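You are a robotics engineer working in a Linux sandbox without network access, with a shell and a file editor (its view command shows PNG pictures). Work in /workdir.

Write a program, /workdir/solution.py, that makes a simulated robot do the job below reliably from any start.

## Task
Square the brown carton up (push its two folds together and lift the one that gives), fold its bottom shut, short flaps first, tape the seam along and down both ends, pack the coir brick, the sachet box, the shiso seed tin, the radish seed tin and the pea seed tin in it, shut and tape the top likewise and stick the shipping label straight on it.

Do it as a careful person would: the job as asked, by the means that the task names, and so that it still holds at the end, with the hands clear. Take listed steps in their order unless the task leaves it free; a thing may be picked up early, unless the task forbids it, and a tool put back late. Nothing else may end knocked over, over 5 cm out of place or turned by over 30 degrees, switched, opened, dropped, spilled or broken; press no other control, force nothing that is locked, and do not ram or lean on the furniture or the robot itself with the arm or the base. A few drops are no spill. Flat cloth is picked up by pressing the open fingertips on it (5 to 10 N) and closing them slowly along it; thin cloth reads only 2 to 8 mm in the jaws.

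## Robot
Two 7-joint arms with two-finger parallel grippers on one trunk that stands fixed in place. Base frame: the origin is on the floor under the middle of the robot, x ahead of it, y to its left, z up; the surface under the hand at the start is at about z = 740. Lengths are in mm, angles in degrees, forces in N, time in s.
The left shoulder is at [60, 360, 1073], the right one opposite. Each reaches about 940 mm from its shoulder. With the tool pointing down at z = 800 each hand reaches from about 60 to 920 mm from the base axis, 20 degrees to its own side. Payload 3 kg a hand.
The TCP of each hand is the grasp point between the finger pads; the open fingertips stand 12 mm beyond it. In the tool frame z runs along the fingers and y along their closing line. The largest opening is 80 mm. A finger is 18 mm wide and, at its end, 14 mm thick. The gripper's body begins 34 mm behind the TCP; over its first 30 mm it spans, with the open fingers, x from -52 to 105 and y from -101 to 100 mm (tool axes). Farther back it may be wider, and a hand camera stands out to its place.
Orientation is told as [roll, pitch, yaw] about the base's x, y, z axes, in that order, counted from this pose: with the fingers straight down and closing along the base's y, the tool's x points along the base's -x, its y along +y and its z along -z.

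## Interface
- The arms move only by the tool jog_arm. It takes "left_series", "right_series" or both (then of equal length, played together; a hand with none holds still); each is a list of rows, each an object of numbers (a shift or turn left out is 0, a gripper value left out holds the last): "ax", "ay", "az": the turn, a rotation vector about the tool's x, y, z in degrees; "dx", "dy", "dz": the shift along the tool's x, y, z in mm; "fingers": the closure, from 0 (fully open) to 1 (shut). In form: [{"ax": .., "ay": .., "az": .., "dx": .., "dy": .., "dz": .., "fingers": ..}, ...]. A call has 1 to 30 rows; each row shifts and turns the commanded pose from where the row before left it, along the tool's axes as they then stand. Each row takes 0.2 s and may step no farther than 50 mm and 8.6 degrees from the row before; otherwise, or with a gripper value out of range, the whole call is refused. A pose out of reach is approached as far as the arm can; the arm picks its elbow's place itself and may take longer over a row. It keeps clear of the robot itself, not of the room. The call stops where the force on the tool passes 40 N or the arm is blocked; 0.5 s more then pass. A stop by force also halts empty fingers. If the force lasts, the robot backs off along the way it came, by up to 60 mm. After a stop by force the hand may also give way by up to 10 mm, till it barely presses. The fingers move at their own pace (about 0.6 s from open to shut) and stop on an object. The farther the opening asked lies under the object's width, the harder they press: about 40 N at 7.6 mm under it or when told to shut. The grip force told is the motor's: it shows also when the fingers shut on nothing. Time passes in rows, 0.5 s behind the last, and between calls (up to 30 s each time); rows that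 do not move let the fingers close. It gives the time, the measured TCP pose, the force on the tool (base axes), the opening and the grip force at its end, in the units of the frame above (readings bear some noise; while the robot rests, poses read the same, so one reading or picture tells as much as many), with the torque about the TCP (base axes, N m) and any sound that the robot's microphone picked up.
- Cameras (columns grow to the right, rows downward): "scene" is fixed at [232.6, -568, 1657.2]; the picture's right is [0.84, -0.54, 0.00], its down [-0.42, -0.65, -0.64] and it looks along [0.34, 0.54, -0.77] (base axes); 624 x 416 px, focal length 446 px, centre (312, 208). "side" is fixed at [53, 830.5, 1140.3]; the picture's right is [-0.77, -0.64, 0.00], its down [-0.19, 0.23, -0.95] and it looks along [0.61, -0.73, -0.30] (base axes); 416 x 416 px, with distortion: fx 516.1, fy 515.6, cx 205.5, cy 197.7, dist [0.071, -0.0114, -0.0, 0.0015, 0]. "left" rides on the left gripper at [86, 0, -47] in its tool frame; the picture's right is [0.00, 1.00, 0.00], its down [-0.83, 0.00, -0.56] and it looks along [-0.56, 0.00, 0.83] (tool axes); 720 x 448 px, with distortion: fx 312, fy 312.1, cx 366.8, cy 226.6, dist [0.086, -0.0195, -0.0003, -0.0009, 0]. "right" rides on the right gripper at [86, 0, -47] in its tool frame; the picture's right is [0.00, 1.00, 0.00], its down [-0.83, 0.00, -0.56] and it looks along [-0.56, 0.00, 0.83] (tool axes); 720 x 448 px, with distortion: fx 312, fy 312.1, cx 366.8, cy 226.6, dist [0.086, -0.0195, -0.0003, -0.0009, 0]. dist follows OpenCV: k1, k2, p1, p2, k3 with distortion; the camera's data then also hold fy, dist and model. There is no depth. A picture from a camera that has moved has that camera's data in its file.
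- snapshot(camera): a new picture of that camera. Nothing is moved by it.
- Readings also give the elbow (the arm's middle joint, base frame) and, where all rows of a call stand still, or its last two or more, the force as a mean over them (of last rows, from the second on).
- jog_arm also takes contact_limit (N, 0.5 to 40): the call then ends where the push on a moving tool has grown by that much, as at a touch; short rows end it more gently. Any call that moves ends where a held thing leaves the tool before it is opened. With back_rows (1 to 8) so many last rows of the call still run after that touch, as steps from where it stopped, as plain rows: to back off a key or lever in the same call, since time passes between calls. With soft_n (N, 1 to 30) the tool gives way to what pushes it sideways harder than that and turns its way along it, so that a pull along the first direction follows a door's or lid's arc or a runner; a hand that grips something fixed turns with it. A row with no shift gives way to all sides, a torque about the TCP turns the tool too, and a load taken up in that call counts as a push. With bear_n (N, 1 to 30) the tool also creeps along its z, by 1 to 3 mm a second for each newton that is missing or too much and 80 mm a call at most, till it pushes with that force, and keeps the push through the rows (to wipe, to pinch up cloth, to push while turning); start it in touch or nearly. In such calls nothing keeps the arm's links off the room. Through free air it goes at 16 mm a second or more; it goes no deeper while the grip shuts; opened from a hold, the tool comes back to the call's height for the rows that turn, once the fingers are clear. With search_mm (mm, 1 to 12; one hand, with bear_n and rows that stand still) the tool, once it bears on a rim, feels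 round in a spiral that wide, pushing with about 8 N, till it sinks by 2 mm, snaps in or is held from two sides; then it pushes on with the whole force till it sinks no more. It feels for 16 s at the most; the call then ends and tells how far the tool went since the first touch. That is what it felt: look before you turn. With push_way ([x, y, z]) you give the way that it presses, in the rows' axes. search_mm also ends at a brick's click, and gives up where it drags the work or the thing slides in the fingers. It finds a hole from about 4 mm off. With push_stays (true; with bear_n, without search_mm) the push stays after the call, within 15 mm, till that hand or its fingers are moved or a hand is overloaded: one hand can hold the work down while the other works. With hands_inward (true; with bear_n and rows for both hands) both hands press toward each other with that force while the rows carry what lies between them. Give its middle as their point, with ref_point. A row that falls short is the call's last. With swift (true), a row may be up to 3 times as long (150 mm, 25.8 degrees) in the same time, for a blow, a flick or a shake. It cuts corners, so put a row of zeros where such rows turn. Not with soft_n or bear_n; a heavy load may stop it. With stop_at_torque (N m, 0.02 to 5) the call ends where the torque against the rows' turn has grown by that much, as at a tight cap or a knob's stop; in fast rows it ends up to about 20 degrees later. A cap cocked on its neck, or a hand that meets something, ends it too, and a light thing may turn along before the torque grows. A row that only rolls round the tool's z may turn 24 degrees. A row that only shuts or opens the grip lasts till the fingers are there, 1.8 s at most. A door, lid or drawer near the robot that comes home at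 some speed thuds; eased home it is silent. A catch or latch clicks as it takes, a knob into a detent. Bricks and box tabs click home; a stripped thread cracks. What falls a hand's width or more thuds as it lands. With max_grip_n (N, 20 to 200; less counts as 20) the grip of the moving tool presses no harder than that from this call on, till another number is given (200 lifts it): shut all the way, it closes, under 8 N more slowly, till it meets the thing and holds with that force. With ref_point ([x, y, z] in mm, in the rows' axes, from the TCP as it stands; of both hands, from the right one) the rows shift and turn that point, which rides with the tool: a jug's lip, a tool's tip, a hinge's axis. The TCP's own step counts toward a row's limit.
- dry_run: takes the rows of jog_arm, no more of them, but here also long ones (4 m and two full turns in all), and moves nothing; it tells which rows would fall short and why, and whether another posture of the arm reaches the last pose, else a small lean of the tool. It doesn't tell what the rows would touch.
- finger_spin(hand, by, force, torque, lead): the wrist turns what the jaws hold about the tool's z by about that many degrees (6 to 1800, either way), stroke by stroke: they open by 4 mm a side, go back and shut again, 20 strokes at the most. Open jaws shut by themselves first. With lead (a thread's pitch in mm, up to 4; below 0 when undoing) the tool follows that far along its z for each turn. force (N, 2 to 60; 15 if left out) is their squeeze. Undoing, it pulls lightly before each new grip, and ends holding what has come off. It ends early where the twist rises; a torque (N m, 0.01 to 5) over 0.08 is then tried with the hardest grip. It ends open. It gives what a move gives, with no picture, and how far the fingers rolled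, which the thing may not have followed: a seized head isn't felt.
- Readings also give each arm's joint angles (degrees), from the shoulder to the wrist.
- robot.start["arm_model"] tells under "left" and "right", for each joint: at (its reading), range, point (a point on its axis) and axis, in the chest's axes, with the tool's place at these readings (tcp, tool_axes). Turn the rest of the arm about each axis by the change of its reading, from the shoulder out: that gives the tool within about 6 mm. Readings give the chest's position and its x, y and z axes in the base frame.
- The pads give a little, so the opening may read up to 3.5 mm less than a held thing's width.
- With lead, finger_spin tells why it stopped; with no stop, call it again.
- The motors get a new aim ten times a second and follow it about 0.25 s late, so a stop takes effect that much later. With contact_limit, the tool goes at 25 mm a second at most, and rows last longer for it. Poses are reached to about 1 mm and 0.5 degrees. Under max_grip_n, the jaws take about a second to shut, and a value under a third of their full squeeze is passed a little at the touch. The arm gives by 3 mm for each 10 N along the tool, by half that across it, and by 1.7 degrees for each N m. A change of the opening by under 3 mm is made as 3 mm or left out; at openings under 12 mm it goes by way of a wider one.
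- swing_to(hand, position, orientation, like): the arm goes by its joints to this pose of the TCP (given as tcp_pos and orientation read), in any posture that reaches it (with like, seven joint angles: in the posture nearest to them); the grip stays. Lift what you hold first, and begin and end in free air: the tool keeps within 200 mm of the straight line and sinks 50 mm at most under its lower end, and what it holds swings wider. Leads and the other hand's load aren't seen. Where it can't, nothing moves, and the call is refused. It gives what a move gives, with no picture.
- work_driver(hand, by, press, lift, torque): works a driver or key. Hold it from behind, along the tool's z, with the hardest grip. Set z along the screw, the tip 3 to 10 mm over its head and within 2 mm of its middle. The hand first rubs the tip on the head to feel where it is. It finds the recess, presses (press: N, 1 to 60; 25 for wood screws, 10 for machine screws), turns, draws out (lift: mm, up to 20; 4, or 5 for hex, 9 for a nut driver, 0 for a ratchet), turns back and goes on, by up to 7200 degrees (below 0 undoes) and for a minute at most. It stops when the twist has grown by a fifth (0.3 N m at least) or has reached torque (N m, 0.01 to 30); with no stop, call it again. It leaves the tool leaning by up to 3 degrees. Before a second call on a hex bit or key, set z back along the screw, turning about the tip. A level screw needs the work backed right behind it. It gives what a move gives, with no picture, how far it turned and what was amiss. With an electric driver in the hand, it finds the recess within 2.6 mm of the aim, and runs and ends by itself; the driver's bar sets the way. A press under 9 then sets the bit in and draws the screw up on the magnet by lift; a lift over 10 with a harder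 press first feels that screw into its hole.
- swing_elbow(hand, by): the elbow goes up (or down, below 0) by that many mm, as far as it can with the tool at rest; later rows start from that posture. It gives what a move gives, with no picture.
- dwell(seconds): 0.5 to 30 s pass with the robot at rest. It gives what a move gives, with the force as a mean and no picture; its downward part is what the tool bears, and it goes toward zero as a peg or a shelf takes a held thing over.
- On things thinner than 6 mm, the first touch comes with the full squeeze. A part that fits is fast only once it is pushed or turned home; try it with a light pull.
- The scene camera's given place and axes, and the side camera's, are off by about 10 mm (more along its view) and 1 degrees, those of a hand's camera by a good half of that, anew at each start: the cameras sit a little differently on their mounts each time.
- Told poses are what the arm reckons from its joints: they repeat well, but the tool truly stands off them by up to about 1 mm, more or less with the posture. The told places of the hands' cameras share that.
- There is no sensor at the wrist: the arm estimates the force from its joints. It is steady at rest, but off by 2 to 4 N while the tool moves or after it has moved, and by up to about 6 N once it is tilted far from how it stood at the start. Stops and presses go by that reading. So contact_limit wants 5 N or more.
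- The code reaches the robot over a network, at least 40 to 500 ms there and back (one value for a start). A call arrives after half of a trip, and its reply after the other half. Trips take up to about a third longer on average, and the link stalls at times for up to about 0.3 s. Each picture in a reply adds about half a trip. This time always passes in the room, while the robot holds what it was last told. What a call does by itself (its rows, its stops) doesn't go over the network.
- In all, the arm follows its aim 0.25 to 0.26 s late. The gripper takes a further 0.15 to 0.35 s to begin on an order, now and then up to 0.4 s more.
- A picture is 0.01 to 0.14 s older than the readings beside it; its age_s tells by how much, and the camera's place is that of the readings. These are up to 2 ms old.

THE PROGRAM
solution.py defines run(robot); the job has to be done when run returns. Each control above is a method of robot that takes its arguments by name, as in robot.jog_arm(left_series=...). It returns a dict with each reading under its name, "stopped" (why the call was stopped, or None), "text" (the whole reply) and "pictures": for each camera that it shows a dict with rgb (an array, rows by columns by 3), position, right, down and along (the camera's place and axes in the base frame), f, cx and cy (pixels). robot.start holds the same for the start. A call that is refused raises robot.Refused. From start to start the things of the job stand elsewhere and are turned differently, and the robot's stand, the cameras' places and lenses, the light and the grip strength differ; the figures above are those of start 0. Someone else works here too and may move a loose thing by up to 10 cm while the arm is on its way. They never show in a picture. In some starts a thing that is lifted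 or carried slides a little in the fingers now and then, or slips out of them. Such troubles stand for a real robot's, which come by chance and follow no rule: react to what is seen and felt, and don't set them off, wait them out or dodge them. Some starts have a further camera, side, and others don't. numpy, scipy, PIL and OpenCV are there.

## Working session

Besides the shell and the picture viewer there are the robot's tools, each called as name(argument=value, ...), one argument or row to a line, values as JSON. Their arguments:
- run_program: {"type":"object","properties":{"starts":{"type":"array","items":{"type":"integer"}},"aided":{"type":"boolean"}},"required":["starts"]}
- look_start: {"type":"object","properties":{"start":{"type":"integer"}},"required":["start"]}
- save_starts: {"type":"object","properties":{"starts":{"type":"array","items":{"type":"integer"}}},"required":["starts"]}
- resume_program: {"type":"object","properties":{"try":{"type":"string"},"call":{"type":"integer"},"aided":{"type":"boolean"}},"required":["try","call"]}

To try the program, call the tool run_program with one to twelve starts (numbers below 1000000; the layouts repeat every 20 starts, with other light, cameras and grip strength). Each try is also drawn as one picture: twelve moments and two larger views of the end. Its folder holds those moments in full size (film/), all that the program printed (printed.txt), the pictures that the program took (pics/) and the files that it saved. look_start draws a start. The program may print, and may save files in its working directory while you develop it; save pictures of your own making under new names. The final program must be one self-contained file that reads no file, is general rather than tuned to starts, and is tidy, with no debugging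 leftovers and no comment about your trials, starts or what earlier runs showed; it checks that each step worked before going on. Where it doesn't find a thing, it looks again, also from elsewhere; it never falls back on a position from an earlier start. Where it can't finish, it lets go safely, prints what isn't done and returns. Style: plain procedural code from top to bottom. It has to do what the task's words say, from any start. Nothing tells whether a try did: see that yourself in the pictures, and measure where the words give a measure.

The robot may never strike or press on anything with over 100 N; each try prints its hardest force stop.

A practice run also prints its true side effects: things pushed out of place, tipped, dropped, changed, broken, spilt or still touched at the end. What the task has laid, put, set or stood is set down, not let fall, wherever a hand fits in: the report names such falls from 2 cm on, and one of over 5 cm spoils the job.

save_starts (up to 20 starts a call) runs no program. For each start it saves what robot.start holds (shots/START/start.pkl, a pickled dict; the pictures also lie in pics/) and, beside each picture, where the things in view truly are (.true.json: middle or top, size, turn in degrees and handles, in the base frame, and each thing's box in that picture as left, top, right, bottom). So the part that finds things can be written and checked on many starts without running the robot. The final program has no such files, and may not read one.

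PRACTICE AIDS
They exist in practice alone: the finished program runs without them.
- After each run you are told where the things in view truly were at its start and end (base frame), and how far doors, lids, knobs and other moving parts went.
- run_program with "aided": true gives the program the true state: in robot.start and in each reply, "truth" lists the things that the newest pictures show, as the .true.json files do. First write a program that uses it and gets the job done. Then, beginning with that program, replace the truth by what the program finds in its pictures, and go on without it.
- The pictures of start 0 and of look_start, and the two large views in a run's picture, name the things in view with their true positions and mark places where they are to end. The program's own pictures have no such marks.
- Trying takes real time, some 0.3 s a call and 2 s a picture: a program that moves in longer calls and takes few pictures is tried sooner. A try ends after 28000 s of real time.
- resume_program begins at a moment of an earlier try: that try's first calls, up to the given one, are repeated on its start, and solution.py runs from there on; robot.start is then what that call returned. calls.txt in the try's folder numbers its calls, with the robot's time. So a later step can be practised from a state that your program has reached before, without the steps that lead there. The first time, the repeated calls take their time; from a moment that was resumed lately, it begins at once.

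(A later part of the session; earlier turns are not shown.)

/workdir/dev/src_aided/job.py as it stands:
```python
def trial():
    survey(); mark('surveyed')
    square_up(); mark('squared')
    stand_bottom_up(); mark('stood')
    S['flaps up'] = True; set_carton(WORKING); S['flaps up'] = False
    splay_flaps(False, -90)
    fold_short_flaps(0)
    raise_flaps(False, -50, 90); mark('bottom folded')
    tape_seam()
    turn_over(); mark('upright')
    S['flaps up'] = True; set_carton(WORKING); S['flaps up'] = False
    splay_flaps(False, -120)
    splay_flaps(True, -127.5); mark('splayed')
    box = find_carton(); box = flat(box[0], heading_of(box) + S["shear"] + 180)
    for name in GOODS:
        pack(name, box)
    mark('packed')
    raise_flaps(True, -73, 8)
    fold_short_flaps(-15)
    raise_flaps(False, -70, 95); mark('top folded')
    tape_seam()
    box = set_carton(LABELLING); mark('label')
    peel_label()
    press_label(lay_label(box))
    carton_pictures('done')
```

```bash
cd /workdir/dev; ls; wc -l src/*.py; cat src/pack.py
```

```text
arm.py
b1.py
b2.py
c1.py
c10.py
c2.py
c3.py
c4.py
c5.py
c6.py
c7.py
c8.py
c9.py
cl0.py
e1.py
e10.py
e11.py
e12.py
e13.py
e14.py
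e15.py
e16.py
e17.py
e18.py
e19.py
e2.py
e20.py
e21.py
e22.py
e23.py
e24.py
e25.py
e26.py
e27.py
e28.py
e29.py
e3.py
e30.py
e31.py
e4.py
e5.py
e6.py
e7.py
e8.py
e9.py
ed.py
end0.py
final_v1.py
fl0.py
gun0.py
h1.py
h2.py
h3.py
h4.py
h5.py
h6.py
k1.py
k10.py
k11.py
k12.py
k13.py
k14.py
k15.py
k16.py
k17.py
k18.py
k19.py
k2.py
k20.py
k21.py
k3.py
k4.py
k5.py
k6.py
k7.py
k8.py
k9.py
kin.py
kin2.py
kin_stub.py
last.sh
lay.py
lay2.py
layouts.pkl
layouts.py
lg.sh
lib0.py
mk.sh
mk2.sh
mont.py
off.py
off2.py
pack_snug.py
rep.sh
see_sift.py
sq0.py
src
src_aided
sw.py
top.py
top2.py
tp.py
truth_all.pkl
v1.py
v2.py
v3.py
vh.py
vis.py
  177 src/arm.py
  125 src/carry.py
  202 src/core.py
  106 src/dbg.py
  159 src/find.py
  135 src/fit.py
   87 src/flaps.py
   88 src/hold.py
   44 src/job.py
   94 src/label.py
  195 src/pack.py
   46 src/see.py
   76 src/shapes.py
   77 src/square.py
   33 src/t1.py
  150 src/tape.py
 1794 total


# ---------------------------------------------------------------- packing

# Each good's width and height; its middle's place in the carton as it is let go; how far it leans then, so that the gripper
# passes over the end wall; how far the gripper is pitched, so that its camera passes over the long wall; how deep it is held.
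GOODS = {
    'coir brick': (52, 34, V(22.5, 26, 775), 18, 22, 12),
    'sachet box': (48, 30, V(-26, 33.5, 780.5), 10.5, 16, 8),
    'shiso seed tin': (54, 40, V(-19, -49, 778), 14, 22, 12),
    'radish seed tin': (54, 40, V(0, 43, 801), 0, 15, 17),
    'pea seed tin': (54, 40, V(0, -15, 804), 0, 15, 17),
}
HAND = [(0, 9, 54, 12), (0, 22, 102, -34), (66, 46, 22, -45), (0, 52, 52, -105)]  # fingers, body, camera, wrist: middle x, half x, half y, front z


def waiting(name):
    """The goods other than this one that are still to be packed."""
    return [other for other in GOODS if other != name and other not in S['packed']]


def patch(view, colour, grid):
    """The area of a grid with 2 mm meshes that shows a colour."""
    return 4 * (sample(likeness(view, colour) * view['seen'], project(view, grid)) > 0.5).sum()


def shows_in_carton(name, view):
    """Whether a picture shows a good inside the carton. Shaded card looks like coir, so the brick is told by its paper band."""
    grid = plan_grid(V(0, 0, 785), 100, 2)[:, 15:-15] @ Rz(S['heading']).T + S['centre']
    return patch(view, 'white' if name == 'coir brick' else LOOKS[name]['colour'], grid) > 400


def past_carton(view):
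    """The same picture, with what the open carton's mouth and flaps cover masked out."""
    body, *top_flaps = LOOKS['upright']['shape'](*carton_guess('upright'))
    return dict(view, seen=view['seen'] * (1 - silhouette([body[1::2], *top_flaps], view)))


def on_its_side(name):
    """The look of a good that has tipped over about its y axis."""
    size, height = GOODS[name][:2]
    parts = [TIN_BAND] if 'tin' in name else [part - V(0, 0, height / 2) for part in LOOKS[name]['parts']]
    return rigid(LOOKS[name]['colour'], 0.7, 90, *[part @ Ry(90).T + V(0, 0, size / 2) for part in parts], height=ground)


def toward_lid(name, figures, views):
    """The figures of a lying tin's middle, headed toward its lid, from those of its coloured band."""
    lid = disc(0, 0, 25.3, 24.2) @ Ry(90).T + V(0, 0, ground(*figures[:2]) + 27)
    heading = max(figures[2] + V(0, 180), key=lambda heading: coverage(laid([lid], *figures[:2], heading), views, LOOKS[name]['colour']))
    return V(figures[0] + 5.3 * cosd(heading), figures[1] + 5.3 * sind(heading), heading)


def look_for_stray(name):
    """Looks for a good round where it was lost, then under the carton's flaps, then on the board. Gives how it lies."""
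    looks = {'upright': LOOKS[name], 'on its side': on_its_side(name)}
    if 'tin' in name:
        looks['upturned'] = rigid(LOOKS[name]['colour'], 0.33, 0, TIN_BAND + V(0, 0, 25.3), height=ground)
    for guess, viewpoints in (S['at'][name], VIEWPOINTS), (S['centre'] + V(0, 90, 0), LOW_VIEWPOINTS), (S['at']['picking board'], VIEWPOINTS):
        views = [past_carton(view) for view in look_round({'left': guess}, viewpoints)['left']]
        areas = [patch(view, LOOKS[name]['colour'], plan_grid(V(*guess[:2], 770), 250, 2)) for view in views]
        views = [view for view, area in zip(views, areas) if area >= 0.25 * max(areas)]
        fits = {stance: locate(look, guess, views, 250) for stance, look in looks.items()}
        stance = max(fits, key=lambda stance: fits[stance][0] * looks[stance]['clear'])
        quality, figures = fits[stance]
        if quality > FITS:
            S['at'][name] = toward_lid(name, figures, views) if stance == 'on its side' and 'tin' in name else figures
            S['upturned'] = {name: looks[stance]} if stance == 'upturned' else {}
            return stance
    raise Trouble('the %s has fallen out of sight' % name)


def obstacles(name):
    """Points on the carton, on its flaps and on the goods that wait on the board, but for this one."""
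    parts = LOOKS['upright']['shape'](*carton_guess('upright'))
    parts += [part for other in waiting(name) for part in LOOKS[other]['shape'](*S['at'][other])]
    return np.concatenate([np.linspace(part[:, None], part[None], 13).reshape(-1, 3) for part in parts])


def clearance(pose, points):
    """The mm that a hand keeps from some points, as it comes to a pose along its fingers."""
    x, y, z = ((points - pose[0]) @ pose[1]).T
    return min(np.maximum.reduce([abs(x - middle) - half_x, abs(y) - half_y, z - front]).min() for middle, half_x, half_y, front in HAND)


def clearest_grip(name, at, leans, wanted):
    """Of the grips within reach on a good at this place, the one that keeps best off the obstacles. Gives its pose, heading and lean."""
    def merit(grip):
        pose, heading, lean = grip
        return min(clearance(pose, points), 20) - 0.1 * abs(lean) - 0.04 * abs(nearest(heading - wanted, 0, 360))

    points, headings = obstacles(name), range(-180, 180, 15) if 'tin' in name else at[2] + V(-90, 90)
    grips = [((V(*at[:2], ground(*at[:2]) + 27), Rz(heading) @ Ry(lean) @ DOWN), heading, lean) for heading in headings for lean in leans]
    for grip in sorted(grips, key=merit, reverse=True):
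        if postures('left', [shifted(grip[0], V(30, 0, 160)), grip[0]], [S['right']] * 2)[1].min(1).max() > 3:
            return grip
    raise Trouble('the %s lies out of reach' % name)


def fetch(name):
    """Takes a good from the table, coming in under the carton's flaps if need be, and sets it down on the board."""
    pick, heading, lean = clearest_grip(name, S['at'][name], (-26, -13, 0, 13, 26), -60)
    put = clearest_grip(name, S['free place'], [lean], heading)[0]
    near = shifted(pick, -50 * pick[1][:, 2])
    outside = shifted(near, 80 * unit(pick[0] * V(1, 1, 0) - S['centre']))
    way = [near, outside, raised(outside, 110), raised(put, 150)]
    ready('left', way[-2::-1] + [pick] + way + [put])
    go('left', outside, opening=80, mm=20)
    go('left', near, mm=8)
    if go('left', pick, mm=4, contact_limit=12):
        raise Trouble('the fingers did not pass round the %s' % name)
    close_on('left', name, pick)
    follow('left', way)
    S['way back']['left'] = [put, way[-1]]
    put_back('left')
    S['at'][name] = S['free place'].copy()


def stand_up(name):
    """Tips a good that lies on its side over its far edge, with fingertips that rise along the arc of its near end."""
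    (size, height), figures, points = GOODS[name][:2], S['at'][name], obstacles(name)
    edge = within(lying_at(figures, ground(*figures[:2])), flat(V(-height / 2, 0, 0), 0))
    arc = [Ry(-angle) @ V(height, 0, size - 12 + angle / 15) for angle in range(-10, 61, 10)]
    tips = [arc[0] + V(6, 0, 150), arc[0] + V(6, 0, 0), *arc, arc[-1] + V(0, 0, 130)]
    turn = nearest(0, -figures[2] - 30, 180)
    ways = [[within(edge, (tip + V(9, 0, 12), Rz(turn + by) @ DOWN)) for tip in tips] for by in (0, 180)]
    way = max(ways, key=lambda way: min(clearance(way[1], points), clearance(way[-2], points), 2))
    ready('left', way)
    go('left', raised(way[1], 40), opening=0, mm=20)
    go('left', *way[1:-1], mm=5)
    go('left', way[-1], mm=20)


def recover(name):
    """Looks for a good after a failed try, and unless it is in the carton gets it to stand on the board."""
    find_carton()
    ready('left', [looking_at('left', S['centre'], VIEWPOINTS[1])])
    if shows_in_carton(name, snap('left')):
        return S['packed'].add(name)
    for _ in range(5):
        stance = look_for_stray(name)
        if off_board(S['at'][name]) > -10:
            fetch(name)
            find_carton()
        elif stance == 'on its side':
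            stand_up(name)
        else:
            return
    raise Trouble('the %s cannot be stood on the board' % name)


def pack(name):
    """Takes a good with the left hand and sets it down in its place in the carton."""
    size, height, slot, lean, pitch, bite = GOODS[name]
    box = flat(find_carton()[0], S['heading'] - S['skew'] + 180)
    facing = -90 if slot[1] > 0 or not lean else 90
    grip = place(Ry(pitch) @ DOWN, V(0, 0, 12), V(0, 0, height / 2 - bite))
    drop = within(box, within((slot, Ry(-np.sign(slot[0]) * lean) @ Rz(facing)), grip))
    over = shifted(drop, box[1] @ V(0, -8 * np.sign(slot[1]) * bool(lean), 150))
    yaw, points = nearest(heading_of(box) + facing, 0, 360), obstacles(name)

    def way_for(good):
        headings, wanted = (range(-80, 81, 5), yaw) if 'tin' in name else (nearest(good[2] + V(-90, 90), yaw / 2, 360), yaw / 2)
        picks = {heading: within(flat(V(*good[:2], ground(*good[:2]) + height / 2), heading), grip) for heading in headings}
        pick = picks[max(picks, key=lambda heading: min(clearance(picks[heading], points), 12) - 0.05 * abs(heading - wanted))]
        return [raised(pick, 170), raised(pick, 110), pick, raised(pick, 150), over, drop]

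    pick, *to_carton = approach('left', name, size + 18, way_for)[2:5]
    make_sure_of_carton()
    take('left', name, pick, size)
    follow('left', to_carton)
    go('left', raised(over, -100), mm=20)
    go('left', raised(drop, 38), drop, mm=4, contact_limit=7)
    settle()
    if S['left'][0][2] > drop[0][2] + 15 or abs(width('left') - size) > 5:
        raise Trouble('the %s did not reach its place' % name)
    release('left', size + 5)
    settle()
    go('left', shifted(drop, box[1] @ V(-np.sign(slot[0]) * 30 * sind(lean), 0, 30)), mm=8)
    go('left', over)
    if name in S['upturned'] or shows_in_carton(name, snap('left')):
        S['packed'].add(name)


def pack_goods():
    def get_in(name):
        if name in S['astray']:
            recover(name)
        if name not in S['packed']:
            S['astray'].add(name)
            pack(name)

    brick, sachets = S['at']['coir brick'].copy(), S['at']['sachet box'].copy()
    for name in GOODS:
        S['free place'] = (brick + sachets) / 2 if 'tin' in name else brick if name == 'coir brick' else sachets
        achieve(lambda: name in S['packed'], lambda: get_in(name), 6)
```

```bash
cd /workdir/dev; cat src/job.py src/t1.py 2>/dev/null; cat t1.py 2>/dev/null; cat mk.sh; cat rep.sh
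```

```text
# ---------------------------------------------------------------- the job

def make_up_carton():
    achieve(lambda: 'spot' in S, survey)
    achieve(lambda: has_form('tube'), square_up)
    achieve(lambda: has_form('bottom up'), stand_bottom_up)


def turn_carton_over():
    achieve(lambda: has_form('on end'), stand_on_end)
    achieve(lambda: has_form('upright'), stand_upright)
    open_top()


def label_carton():
    achieve(is_labelled, stick_label)


STEPS = [('squaring the carton', make_up_carton), ('folding its bottom', fold_bottom), ('taping its bottom', tape_seam),
         ('turning it over', turn_carton_over), ('packing the goods', pack_goods), ('folding its top', fold_top), ('taping its top', tape_seam),
         ('sticking the label on', label_carton)]


def begin(robot):
    S.clear()
    S.update(robot=robot, reply=robot.start, model=robot.start['arm_model'], chest=V(*robot.start['chest position']), shelf=515, grey={},
             form='flat', centre=V(520, 0, 0), heading=10, skew=0, flaps=np.zeros(4), carrying=False, pinching=False, packed=set(), astray=set(), upturned={})
    S.update({'seen at': None, 'gun shifted by': np.zeros(3), 'held': dict.fromkeys(HANDS), 'way back': {}})
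    S.update({key: {hand: [] for hand in HANDS} for key in ('load', 'dead ends')})
    for hand in HANDS:
        S[hand] = pose_of(hand)


def run(robot):
    begin(robot)
    for number, (_, step) in enumerate(STEPS):
        try:
            step()
        except (Trouble, Failure) as reason:
            print('Stopped, because %s. Not done: %s.' % (reason, ', '.join(what for what, _ in STEPS[number:])))
            return
    print('The carton is packed, taped and labelled.')
def topple(name, at, heading):
    size, height, slot, lean, pitch, bite = GOODS[name]
    def way_for(good):
        h = -30 if 'tin' in name else nearest(good[2] + 90, -40, 180)
        pick = place(Rz(h) @ Ry(-20 * ('tin' in name)) @ DOWN, V(0, 0, 12), V(*good[:2], ground(*good[:2]) + height - 20))
        put = (V(*at, 786), Rz(heading) @ Ry(45) @ DOWN) if 'tin' in name else (V(*at, 838), Rz(heading) @ Rx(72) @ DOWN)
        return [raised(pick, 170), raised(pick, 110), pick, raised(pick, 150), raised(put, 100), put]
    pick, *way = approach('left', name, size + 18, way_for)[2:]
    reach_round('left', name, pick); close_on('left', name, pick)
    follow('left', way)
    release('left', 80); settle()
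    go('left', shifted(way[-1], -30 * way[-1][1][:, 2]), way[-2])
    S['at'][name][:2] = at; S['astray'].add(name)
def trial():
    restore('112_start205', 566); NCALL[0] = 566
    S['seen at'] = None; brick, sachets = S['at']['coir brick'].copy(), S['at']['sachet box'].copy(); mid = (brick + sachets)[:2] / 2
    T = {'coir brick': [(brick[:2] + V(10, 0), -13), (brick[:2] + V(10, 0), -13)],
         'sachet box': [(mid, -13), (mid, 30)],
         'shiso seed tin': [(mid, -13), (mid, -103)],
         'radish seed tin': [(mid, 70)],
         'pea seed tin': [(mid, -150), (mid + V(60, -110), -50)]}
    for name in T:
        S['free place'] = (brick + sachets) / 2 if 'tin' in name else brick if name == 'coir brick' else sachets
        for t in T[name]:
            trace('DROP', name, t)
            try:
                topple(name, *t)
            except Trouble: let_go()
            for k in range(2):
                try: recover(name); break
                except Trouble: let_go()
            if name in S['packed']: break
        achieve(lambda: name in S['packed'], lambda: pack(name))
#!/bin/bash
# mk.sh [final | trial.py]
cd /workdir/dev/src; f="core.py arm.py see.py fit.py shapes.py find.py hold.py square.py carry.py flaps.py tape.py pack.py label.py job.py"
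if [ "$1" = final ]; then cat $f > /workdir/solution.py; else cat $f dbg.py $@ > /workdir/solution.py; fi
python3 -m py_compile /workdir/solution.py && echo ok; python3 -m pyflakes /workdir/solution.py 2>/dev/null | head
#!/bin/bash
# rep.sh NNN : digest of a batch
cd /workdir/runs; for d in $1_*; do echo == $d; cat $d/printed.txt | cut -c1-200; grep -E "TROUBLE|CRASH|END|refused|tight|heard|stopped|labelled T|MOVED|calibrated|out of reach" $d/log.txt | grep -vE "MOVED (coir|sachet|shiso|radish|pea|spare tape|shipping)|changed by as much" | cut -c1-260 | head -${2:-14}; done; date
```

```bash
cd /workdir/dev/src; cat core.py arm.py
```

```text
"""Makes up a flat carton, tapes its bottom, packs five goods in it, tapes its top and labels it."""
from contextlib import suppress

import cv2
import numpy as np
from scipy.optimize import least_squares
from scipy.spatial.transform import Rotation as Rot

TABLE = 740.0
SHELF_HEIGHT = 1378.0  # of the lamp under the shelf that overhangs the back of the table
HANDS = ('left', 'right')
SIDE = {'left': 1, 'right': -1}
OTHER = {'left': 'right', 'right': 'left'}
DOWN = np.diag([-1.0, 1.0, -1.0])  # tool axes with the fingers straight down

S = {}  # the robot, its latest reply, the commanded poses and what has been found


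class Trouble(Exception):
    """A try did not work out."""


class FellShort(Trouble):
    """An arm could not follow its way."""


class Failure(Exception):
    """A step did not work out in several tries."""


# ---------------------------------------------------------------- geometry

def V(*a):
    return np.array(a, float)


def unit(v):
    return np.array(v, float) / np.linalg.norm(v)


def sind(a):
    return np.sin(np.radians(a))


def cosd(a):
    return np.cos(np.radians(a))


def Rx(a):
    return Rot.from_euler('x', a, degrees=True).as_matrix()


def Ry(a):
    return Rot.from_euler('y', a, degrees=True).as_matrix()


def Rz(a):
    return Rot.from_euler('z', a, degrees=True).as_matrix()


def angles_of(R):
    """Roll, pitch and yaw."""
    yaw = np.degrees(np.arctan2(R[1, 0], R[0, 0]))
    rest = Rz(-yaw) @ R
    return np.degrees([np.arctan2(-rest[1, 2], rest[1, 1]), np.arctan2(-rest[2, 0], rest[0, 0])]).tolist() + [float(yaw)]


def nearest(angle, to, period):
    """The same angle, give or take whole periods, as near as can be to another."""
    return angle - period * np.round((angle - to) / period)


def frame(z, x):
    """Axes with this z and with their x as near as can be to that one."""
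    z = unit(z)
    x = unit(x - z * np.dot(x, z))
    return np.column_stack([x, np.cross(z, x), z])


def place(R, on_tool, at):
    """The pose with tool axes R that puts a point of the tool at a place."""
    return at - R @ on_tool, R


def within(base, pose):
    """A pose given in the axes of another one, told in the base frame."""
    return base[0] + base[1] @ pose[0], base[1] @ pose[1]


def flat(at, heading):
    return np.array(at, float), Rz(heading)


def lying_at(figures, height=0):
    """The pose of a thing whose figures are x, y and heading."""
    return flat(V(*figures[:2], height), figures[2])


def heading_of(pose):
    return angles_of(pose[1])[2]


def shifted(pose, by):
    return pose[0] + by, pose[1]


def raised(pose, by):
    return shifted(pose, V(0, 0, by))


def turn_between(a, b):
    return Rot.from_matrix(a[1].T @ b[1]).as_rotvec()


def between(a, b, t):
    return a[0] + (b[0] - a[0]) * t, a[1] @ Rot.from_rotvec(turn_between(a, b) * t).as_matrix()


def fractions(a, b, mm, deg):
    """Even steps from pose a to pose b, none longer than mm or deg."""
    n = max(np.linalg.norm(b[0] - a[0]) / mm, np.degrees(np.linalg.norm(turn_between(a, b))) / deg, 1)
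    return np.arange(1, np.ceil(n) + 1) / np.ceil(n)


# ---------------------------------------------------------------- moving

def act(control, **arguments):
    try:
        S['reply'] = getattr(S['robot'], control)(**arguments)
    except S['robot'].Refused as refusal:
        raise Trouble(refusal)
    return S['reply']


def pose_of(hand):
    turn = Rot.from_euler('xyz', S['reply'][hand + '_orientation'], degrees=True)
    return np.array(S['reply'][hand + '_tcp_pos'], float), turn.as_matrix() @ DOWN


def force(hand):
    return np.array(S['reply'][hand + '_force'], float)


def width(hand):
    return S['reply'][hand + '_gripper_width']


def joints(hand):
    return np.array(S['reply'][hand + '_joint angles'], float)


def row(a, b):
    shift, turn = a[1].T @ (b[0] - a[0]), np.degrees(turn_between(a, b))
    return dict(zip(('dx', 'dy', 'dz', 'ax', 'ay', 'az'), map(float, [*shift, *turn])))


def move(ways, mm=40, deg=8, opening=None, **options):
    """Takes each hand in ways through its list of poses, all in step. Tells whether a touch ended the move."""
    poses = {hand: [S[hand]] for hand in ways}
    for aims in zip(*ways.values()):
        legs = {hand: (poses[hand][-1], aim) for hand, aim in zip(ways, aims)}
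        steps = max((fractions(*leg, mm, deg) for leg in legs.values()), key=len)
        for hand, leg in legs.items():
            poses[hand] += [between(*leg, t) for t in steps]
    rows = {hand: [row(a, b) for a, b in zip(way, way[1:])] for hand, way in poses.items()}
    if opening is not None:
        for hand in rows:
            rows[hand][0]['fingers'] = 1 - opening / 80
    count = min(map(len, rows.values()))
    batch = int(np.ceil(count / np.ceil(count / 30)))
    for i in range(0, count, batch):
        reply = act('jog_arm', **{hand + '_series': rows[hand][i:i + batch] for hand in rows}, **options)
        if reply['stopped'] or 'out of reach' in reply['text']:
            for hand in ways:
                S[hand] = pose_of(hand)
                if hand + ' hand out of reach' in reply['text']:
                    S['dead ends'][hand].append(joints(hand))
            if not reply['stopped']:
                raise FellShort('a hand fell short of its aim')
            if 'contact_limit' in options and 'left the tool' not in reply['stopped']:
                return True
            raise Trouble(reply['stopped'])
    for hand, way in poses.items():
        S[hand] = way[-1]
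    return False


def go(hand, *poses, **options):
    return move({hand: poses}, **options)


def both(pairs, **options):
    """Takes the two hands through a list of (left, right) poses."""
    return move(dict(zip(HANDS, zip(*pairs))), **options)


def set_opening(hands, opening):
    act('jog_arm', **{hand + '_series': [{'fingers': 1 - opening / 80}] for hand in hands})


def settle():
    act('jog_arm', left_series=[{}] * 3, right_series=[{}] * 3)


# ---------------------------------------------------------------- postures

GRIPPER = [V(0, 0, -240), V(0, 0, -150), V(0, 65, -70), V(0, -65, -70), V(60, 0, -65), V(0, 0, -35)]  # balls that cover a hand


def chain(hand, q):
    """TCP places, tool axes, joint points and joint axes of an arm, for many sets of joint angles at once."""
    model, chest = S['model'][hand], S['chest']
    turn, offset = np.tile(np.eye(3), (len(q), 1, 1)), np.zeros((len(q), 3))
    points, axes = [], []
    for i in range(7):
        point, axis = model['point'][i] + chest, unit(model['axis'][i])
        points.append(turn @ point + offset)
        axes.append(turn @ axis)
        turn = turn @ Rot.from_rotvec(np.radians(q[:, i:i + 1] - model['at'][i]) * axis).as_matrix()
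        offset = points[-1] - turn @ point
    return turn @ (model['tcp'] + chest) + offset, turn @ np.transpose(model['tool_axes']), np.stack(points, 1), np.stack(axes, 1)


def solve(hand, pose, q, rounds, bounded=False):
    """Moves the joint angles to a pose by least steps, as the arm does. Gives them, what each set misses by and how far it is from singular."""
    low, high = np.transpose(S['model'][hand]['range'])
    for _ in range(rounds):
        p, R, points, axes = chain(hand, q)
        miss = np.hstack([(pose[0] - p) / 300, Rot.from_matrix(pose[1] @ R.transpose(0, 2, 1)).as_rotvec()])
        J = np.concatenate([np.cross(axes, (p[:, None] - points) / 300), axes], 2)
        step = J @ np.linalg.solve(J.transpose(0, 2, 1) @ J + 1e-3 * np.eye(6), miss[..., None])
        q = q + np.degrees(np.clip(step[..., 0], -0.4, 0.4))
        if bounded:
            q = np.clip(q, low, high)
    return q, np.linalg.norm(miss, axis=1) * 300, np.linalg.svd(J, compute_uv=False)[:, -1]


def limbs(hand, q):
    """Centres of balls, about 60 mm in radius, that cover the arm (eight), the gripper and what it holds."""
    p, R, points, _ = chain(hand, q)
    shoulder, elbow, wrist = points[:, 1], points[:, 3], points[:, 4]
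    upper = [shoulder + (elbow - shoulder) * t for t in (0.5, 1)]
    fore = [elbow + (wrist - elbow) * t for t in (0.25, 0.5, 0.75, 1)]
    tool = [p + R @ at for at in GRIPPER + S['load'][hand]]
    return np.stack(upper + fore + tool, 1)


def leeway(hand, q, others):
    """Degrees to each joint's limit and to where the arm has got stuck, then half the mm to the mast, the other arm's column, the table, the shelf and the other arm's balls."""
    low, high = np.transpose(S['model'][hand]['range'])
    balls = limbs(hand, q)
    x, y, z = balls.transpose(2, 0, 1)
    mast = np.hypot(x + 150, y) - 110
    column = np.sqrt((x - 60) ** 2 + (y + SIDE[hand] * 360) ** 2 + np.maximum(z - 1100, 0) ** 2) - 170
    table = np.minimum(z[:, :6].min(1) - 110, z[:, 6:8].min(1) - 85) - TABLE
    shelf = np.hypot(np.maximum(S['shelf'] - x, 0), np.maximum(SHELF_HEIGHT - z, 0)) - 62
    apart = np.linalg.norm(balls[:, :6, None] - others, axis=3).min((1, 2)) - 170
    stuck = abs(q[:, None] - np.reshape(S['dead ends'][hand], (-1, 7))).max(2).min(1, initial=999) - 15
    return np.column_stack([np.minimum(q - low, high - q), stuck, np.column_stack([mast.min(1), column.min(1), table, shelf.min(1), apart]) / 2])


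def postures(hand, poses, others, q=None):
    """Follows a list of poses from many postures, while the other hand follows another. Gives the joint angles along the way and each posture's least leeway."""
    if q is None:
        low, high = np.transpose(S['model'][hand]['range'])
        q = low + (high - low) * np.random.default_rng(0).uniform(0.1, 0.9, (200, 7))
        q = solve(hand, poses[0], q, 30, bounded=True)[0]
    way, least, other_q = [], np.full((len(q), 14), 999.0), joints(OTHER[hand])[None]
    other_is_ready = np.allclose(others[0][0], S[OTHER[hand]][0])
    legs = zip(poses, poses[1:], others, others[1:])
    for pose, other in [(poses[0], others[0])] + [(between(a, b, t), between(c, d, t)) for a, b, c, d in legs for t in fractions(a, b, 50, 10)]:
        q, miss, regular = solve(hand, pose, q, 4)
        way.append(q)
        other_q = solve(OTHER[hand], other, other_q, 3)[0]
        balls = limbs(OTHER[hand], other_q)[0] if other_is_ready else other[0] + GRIPPER @ other[1].T
        least = np.minimum(least, np.column_stack([leeway(hand, q, balls), np.where(miss < 3, 120 * regular - 8, -99)]))
    return np.stack(way, 1), least


def room(hand, q):
    """Half the mm that each posture keeps from the carton, the leaflet, the low things, the other arm and what is fixed."""
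    balls, others = limbs(hand, q), limbs(OTHER[hand], joints(OTHER[hand])[None])[0]
    x, y, z = balls.transpose(2, 0, 1)
    carton = np.hypot(np.maximum(np.hypot(x - S['centre'][0], y - S['centre'][1]) - 140, 0), np.maximum(z - 995, 0))
    leaflet = np.hypot(np.maximum(S['shelf'] + 150 - x, 0), np.maximum(z - 1005, 0))
    apart = np.linalg.norm(balls[:, :, None] - others, axis=3).min((1, 2))
    fixed = 2 * leeway(hand, q, others)[:, 8:].min(1)
    return np.minimum.reduce([carton.min(1) - 50, leaflet.min(1) - 50, z.min(1) - 880, apart - 130, fixed]) / 2


def swing_leeway(hand, start, ends):
    """The least room on the way by the joints between one posture and each of many."""
    return np.min([room(hand, start + (ends - start) * t) for t in np.linspace(0, 1, 17)[1:-1]], 0)


def swing(hand, q):
    """Takes an arm to a posture along the straight way of its joints, in short swings. Tells whether it got there."""
    start = joints(hand)
    count = int(np.ceil(abs(q - start).max() / 45))
    for step in np.linspace(start, q, count + 1)[1:]:
        p, R = (part[0] for part in chain(hand, step[None])[:2])
        turn = angles_of(R @ DOWN)
        try:
            stopped = act('swing_to', hand=hand, position=p.tolist(), orientation=turn, like=step.tolist())['stopped']
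        except Trouble:
            continue
        S[hand] = pose_of(hand)
        if stopped:
            raise Trouble(stopped)
        if abs(joints(hand) - step).max() > 60:
            break
    return abs(joints(hand) - q).max() < 25


def swings_to(hand, q, seed):
    """The postures to pass on the way to posture q, in one swing or two, and the least leeway on that way."""
    now = joints(hand)
    single = swing_leeway(hand, now, q[None])[0]
    if single > 12 and not seed:
        return [q], single
    low, high = np.transpose(S['model'][hand]['range'])
    detours = np.random.default_rng(seed).normal(0, 22, (400, 7))
    halts = np.clip((now + q) / 2 + detours, low + 15, high - 15)
    least = np.minimum(swing_leeway(hand, now, halts), swing_leeway(hand, q, halts))
    best = np.argmax(np.minimum(least, 15) - 0.05 * np.linalg.norm(detours, axis=1))
    return ([halts[best], q], least[best]) if seed or least[best] > single + 3 else ([q], single)


def aside(hand, pose):
    """The same pose, high up and on the hand's own side of the carton, where it may turn freely."""
    x, y, z = pose[0]
    return V(np.clip(x, 440 + 60 * max(pose[1][0, 2], 0), 620), S['centre'][1] + SIDE[hand] * max(SIDE[hand] * (y - S['centre'][1]), 250), max(z, 1030)), pose[1]


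def withdraw(*hands):
    ways = {hand: [aside(hand, S[hand])] for hand in hands if np.linalg.norm(aside(hand, S[hand])[0] - S[hand][0]) > 30}
    if ways:
        move(ways)


def prepare(hand, poses, others):
    """Brings a hand to the first of these poses, in a posture from which it can follow them all while the other hand follows its own."""
    for attempt in range(4):
        now = joints(hand)
        direct = postures(hand, [S[hand]] + poses, others[:1] + others, now[None])[1].min()
        if direct > 12:
            break
        way, least = postures(hand, poses, others)
        first, along = way[:, 0], least.min(1)
        merit = np.minimum(along, 20) - 0.012 * abs(first - now).sum(1)
        plans = []
        for i in np.argsort(-merit):
            if along[i] > direct + 2 and len(plans) < 5 and all(abs(first[i] - plan[1][-1]).max() > 25 for plan in plans):
                halts, free = swings_to(hand, first[i], attempt)
                plans.append((min(merit[i], free + 5) - len(halts), halts, free))
        if not plans:
            break
        merit, halts, free = max(plans, key=lambda plan: plan[0])
        if free > -10 and all(swing(hand, q) for q in halts):
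            break
    go(hand, poses[0])


def get_ready(ways):
    """Brings each hand in ways through free air to the first of its poses, so that it can follow them all."""
    with suppress(FellShort):
        withdraw(*ways)
    round_trips = {hand: [aside(hand, poses[0]), *poses, aside(hand, poses[-1])] for hand, poses in ways.items()}
    for hand, poses in round_trips.items():
        prepare(hand, poses, round_trips.get(OTHER[hand], [S[OTHER[hand]]] * len(poses)))
    move({hand: poses[:1] for hand, poses in ways.items()})


def ready(hand, poses):
    get_ready({hand: poses})


def ready_both(pairs):
    get_ready(dict(zip(HANDS, zip(*pairs))))
```

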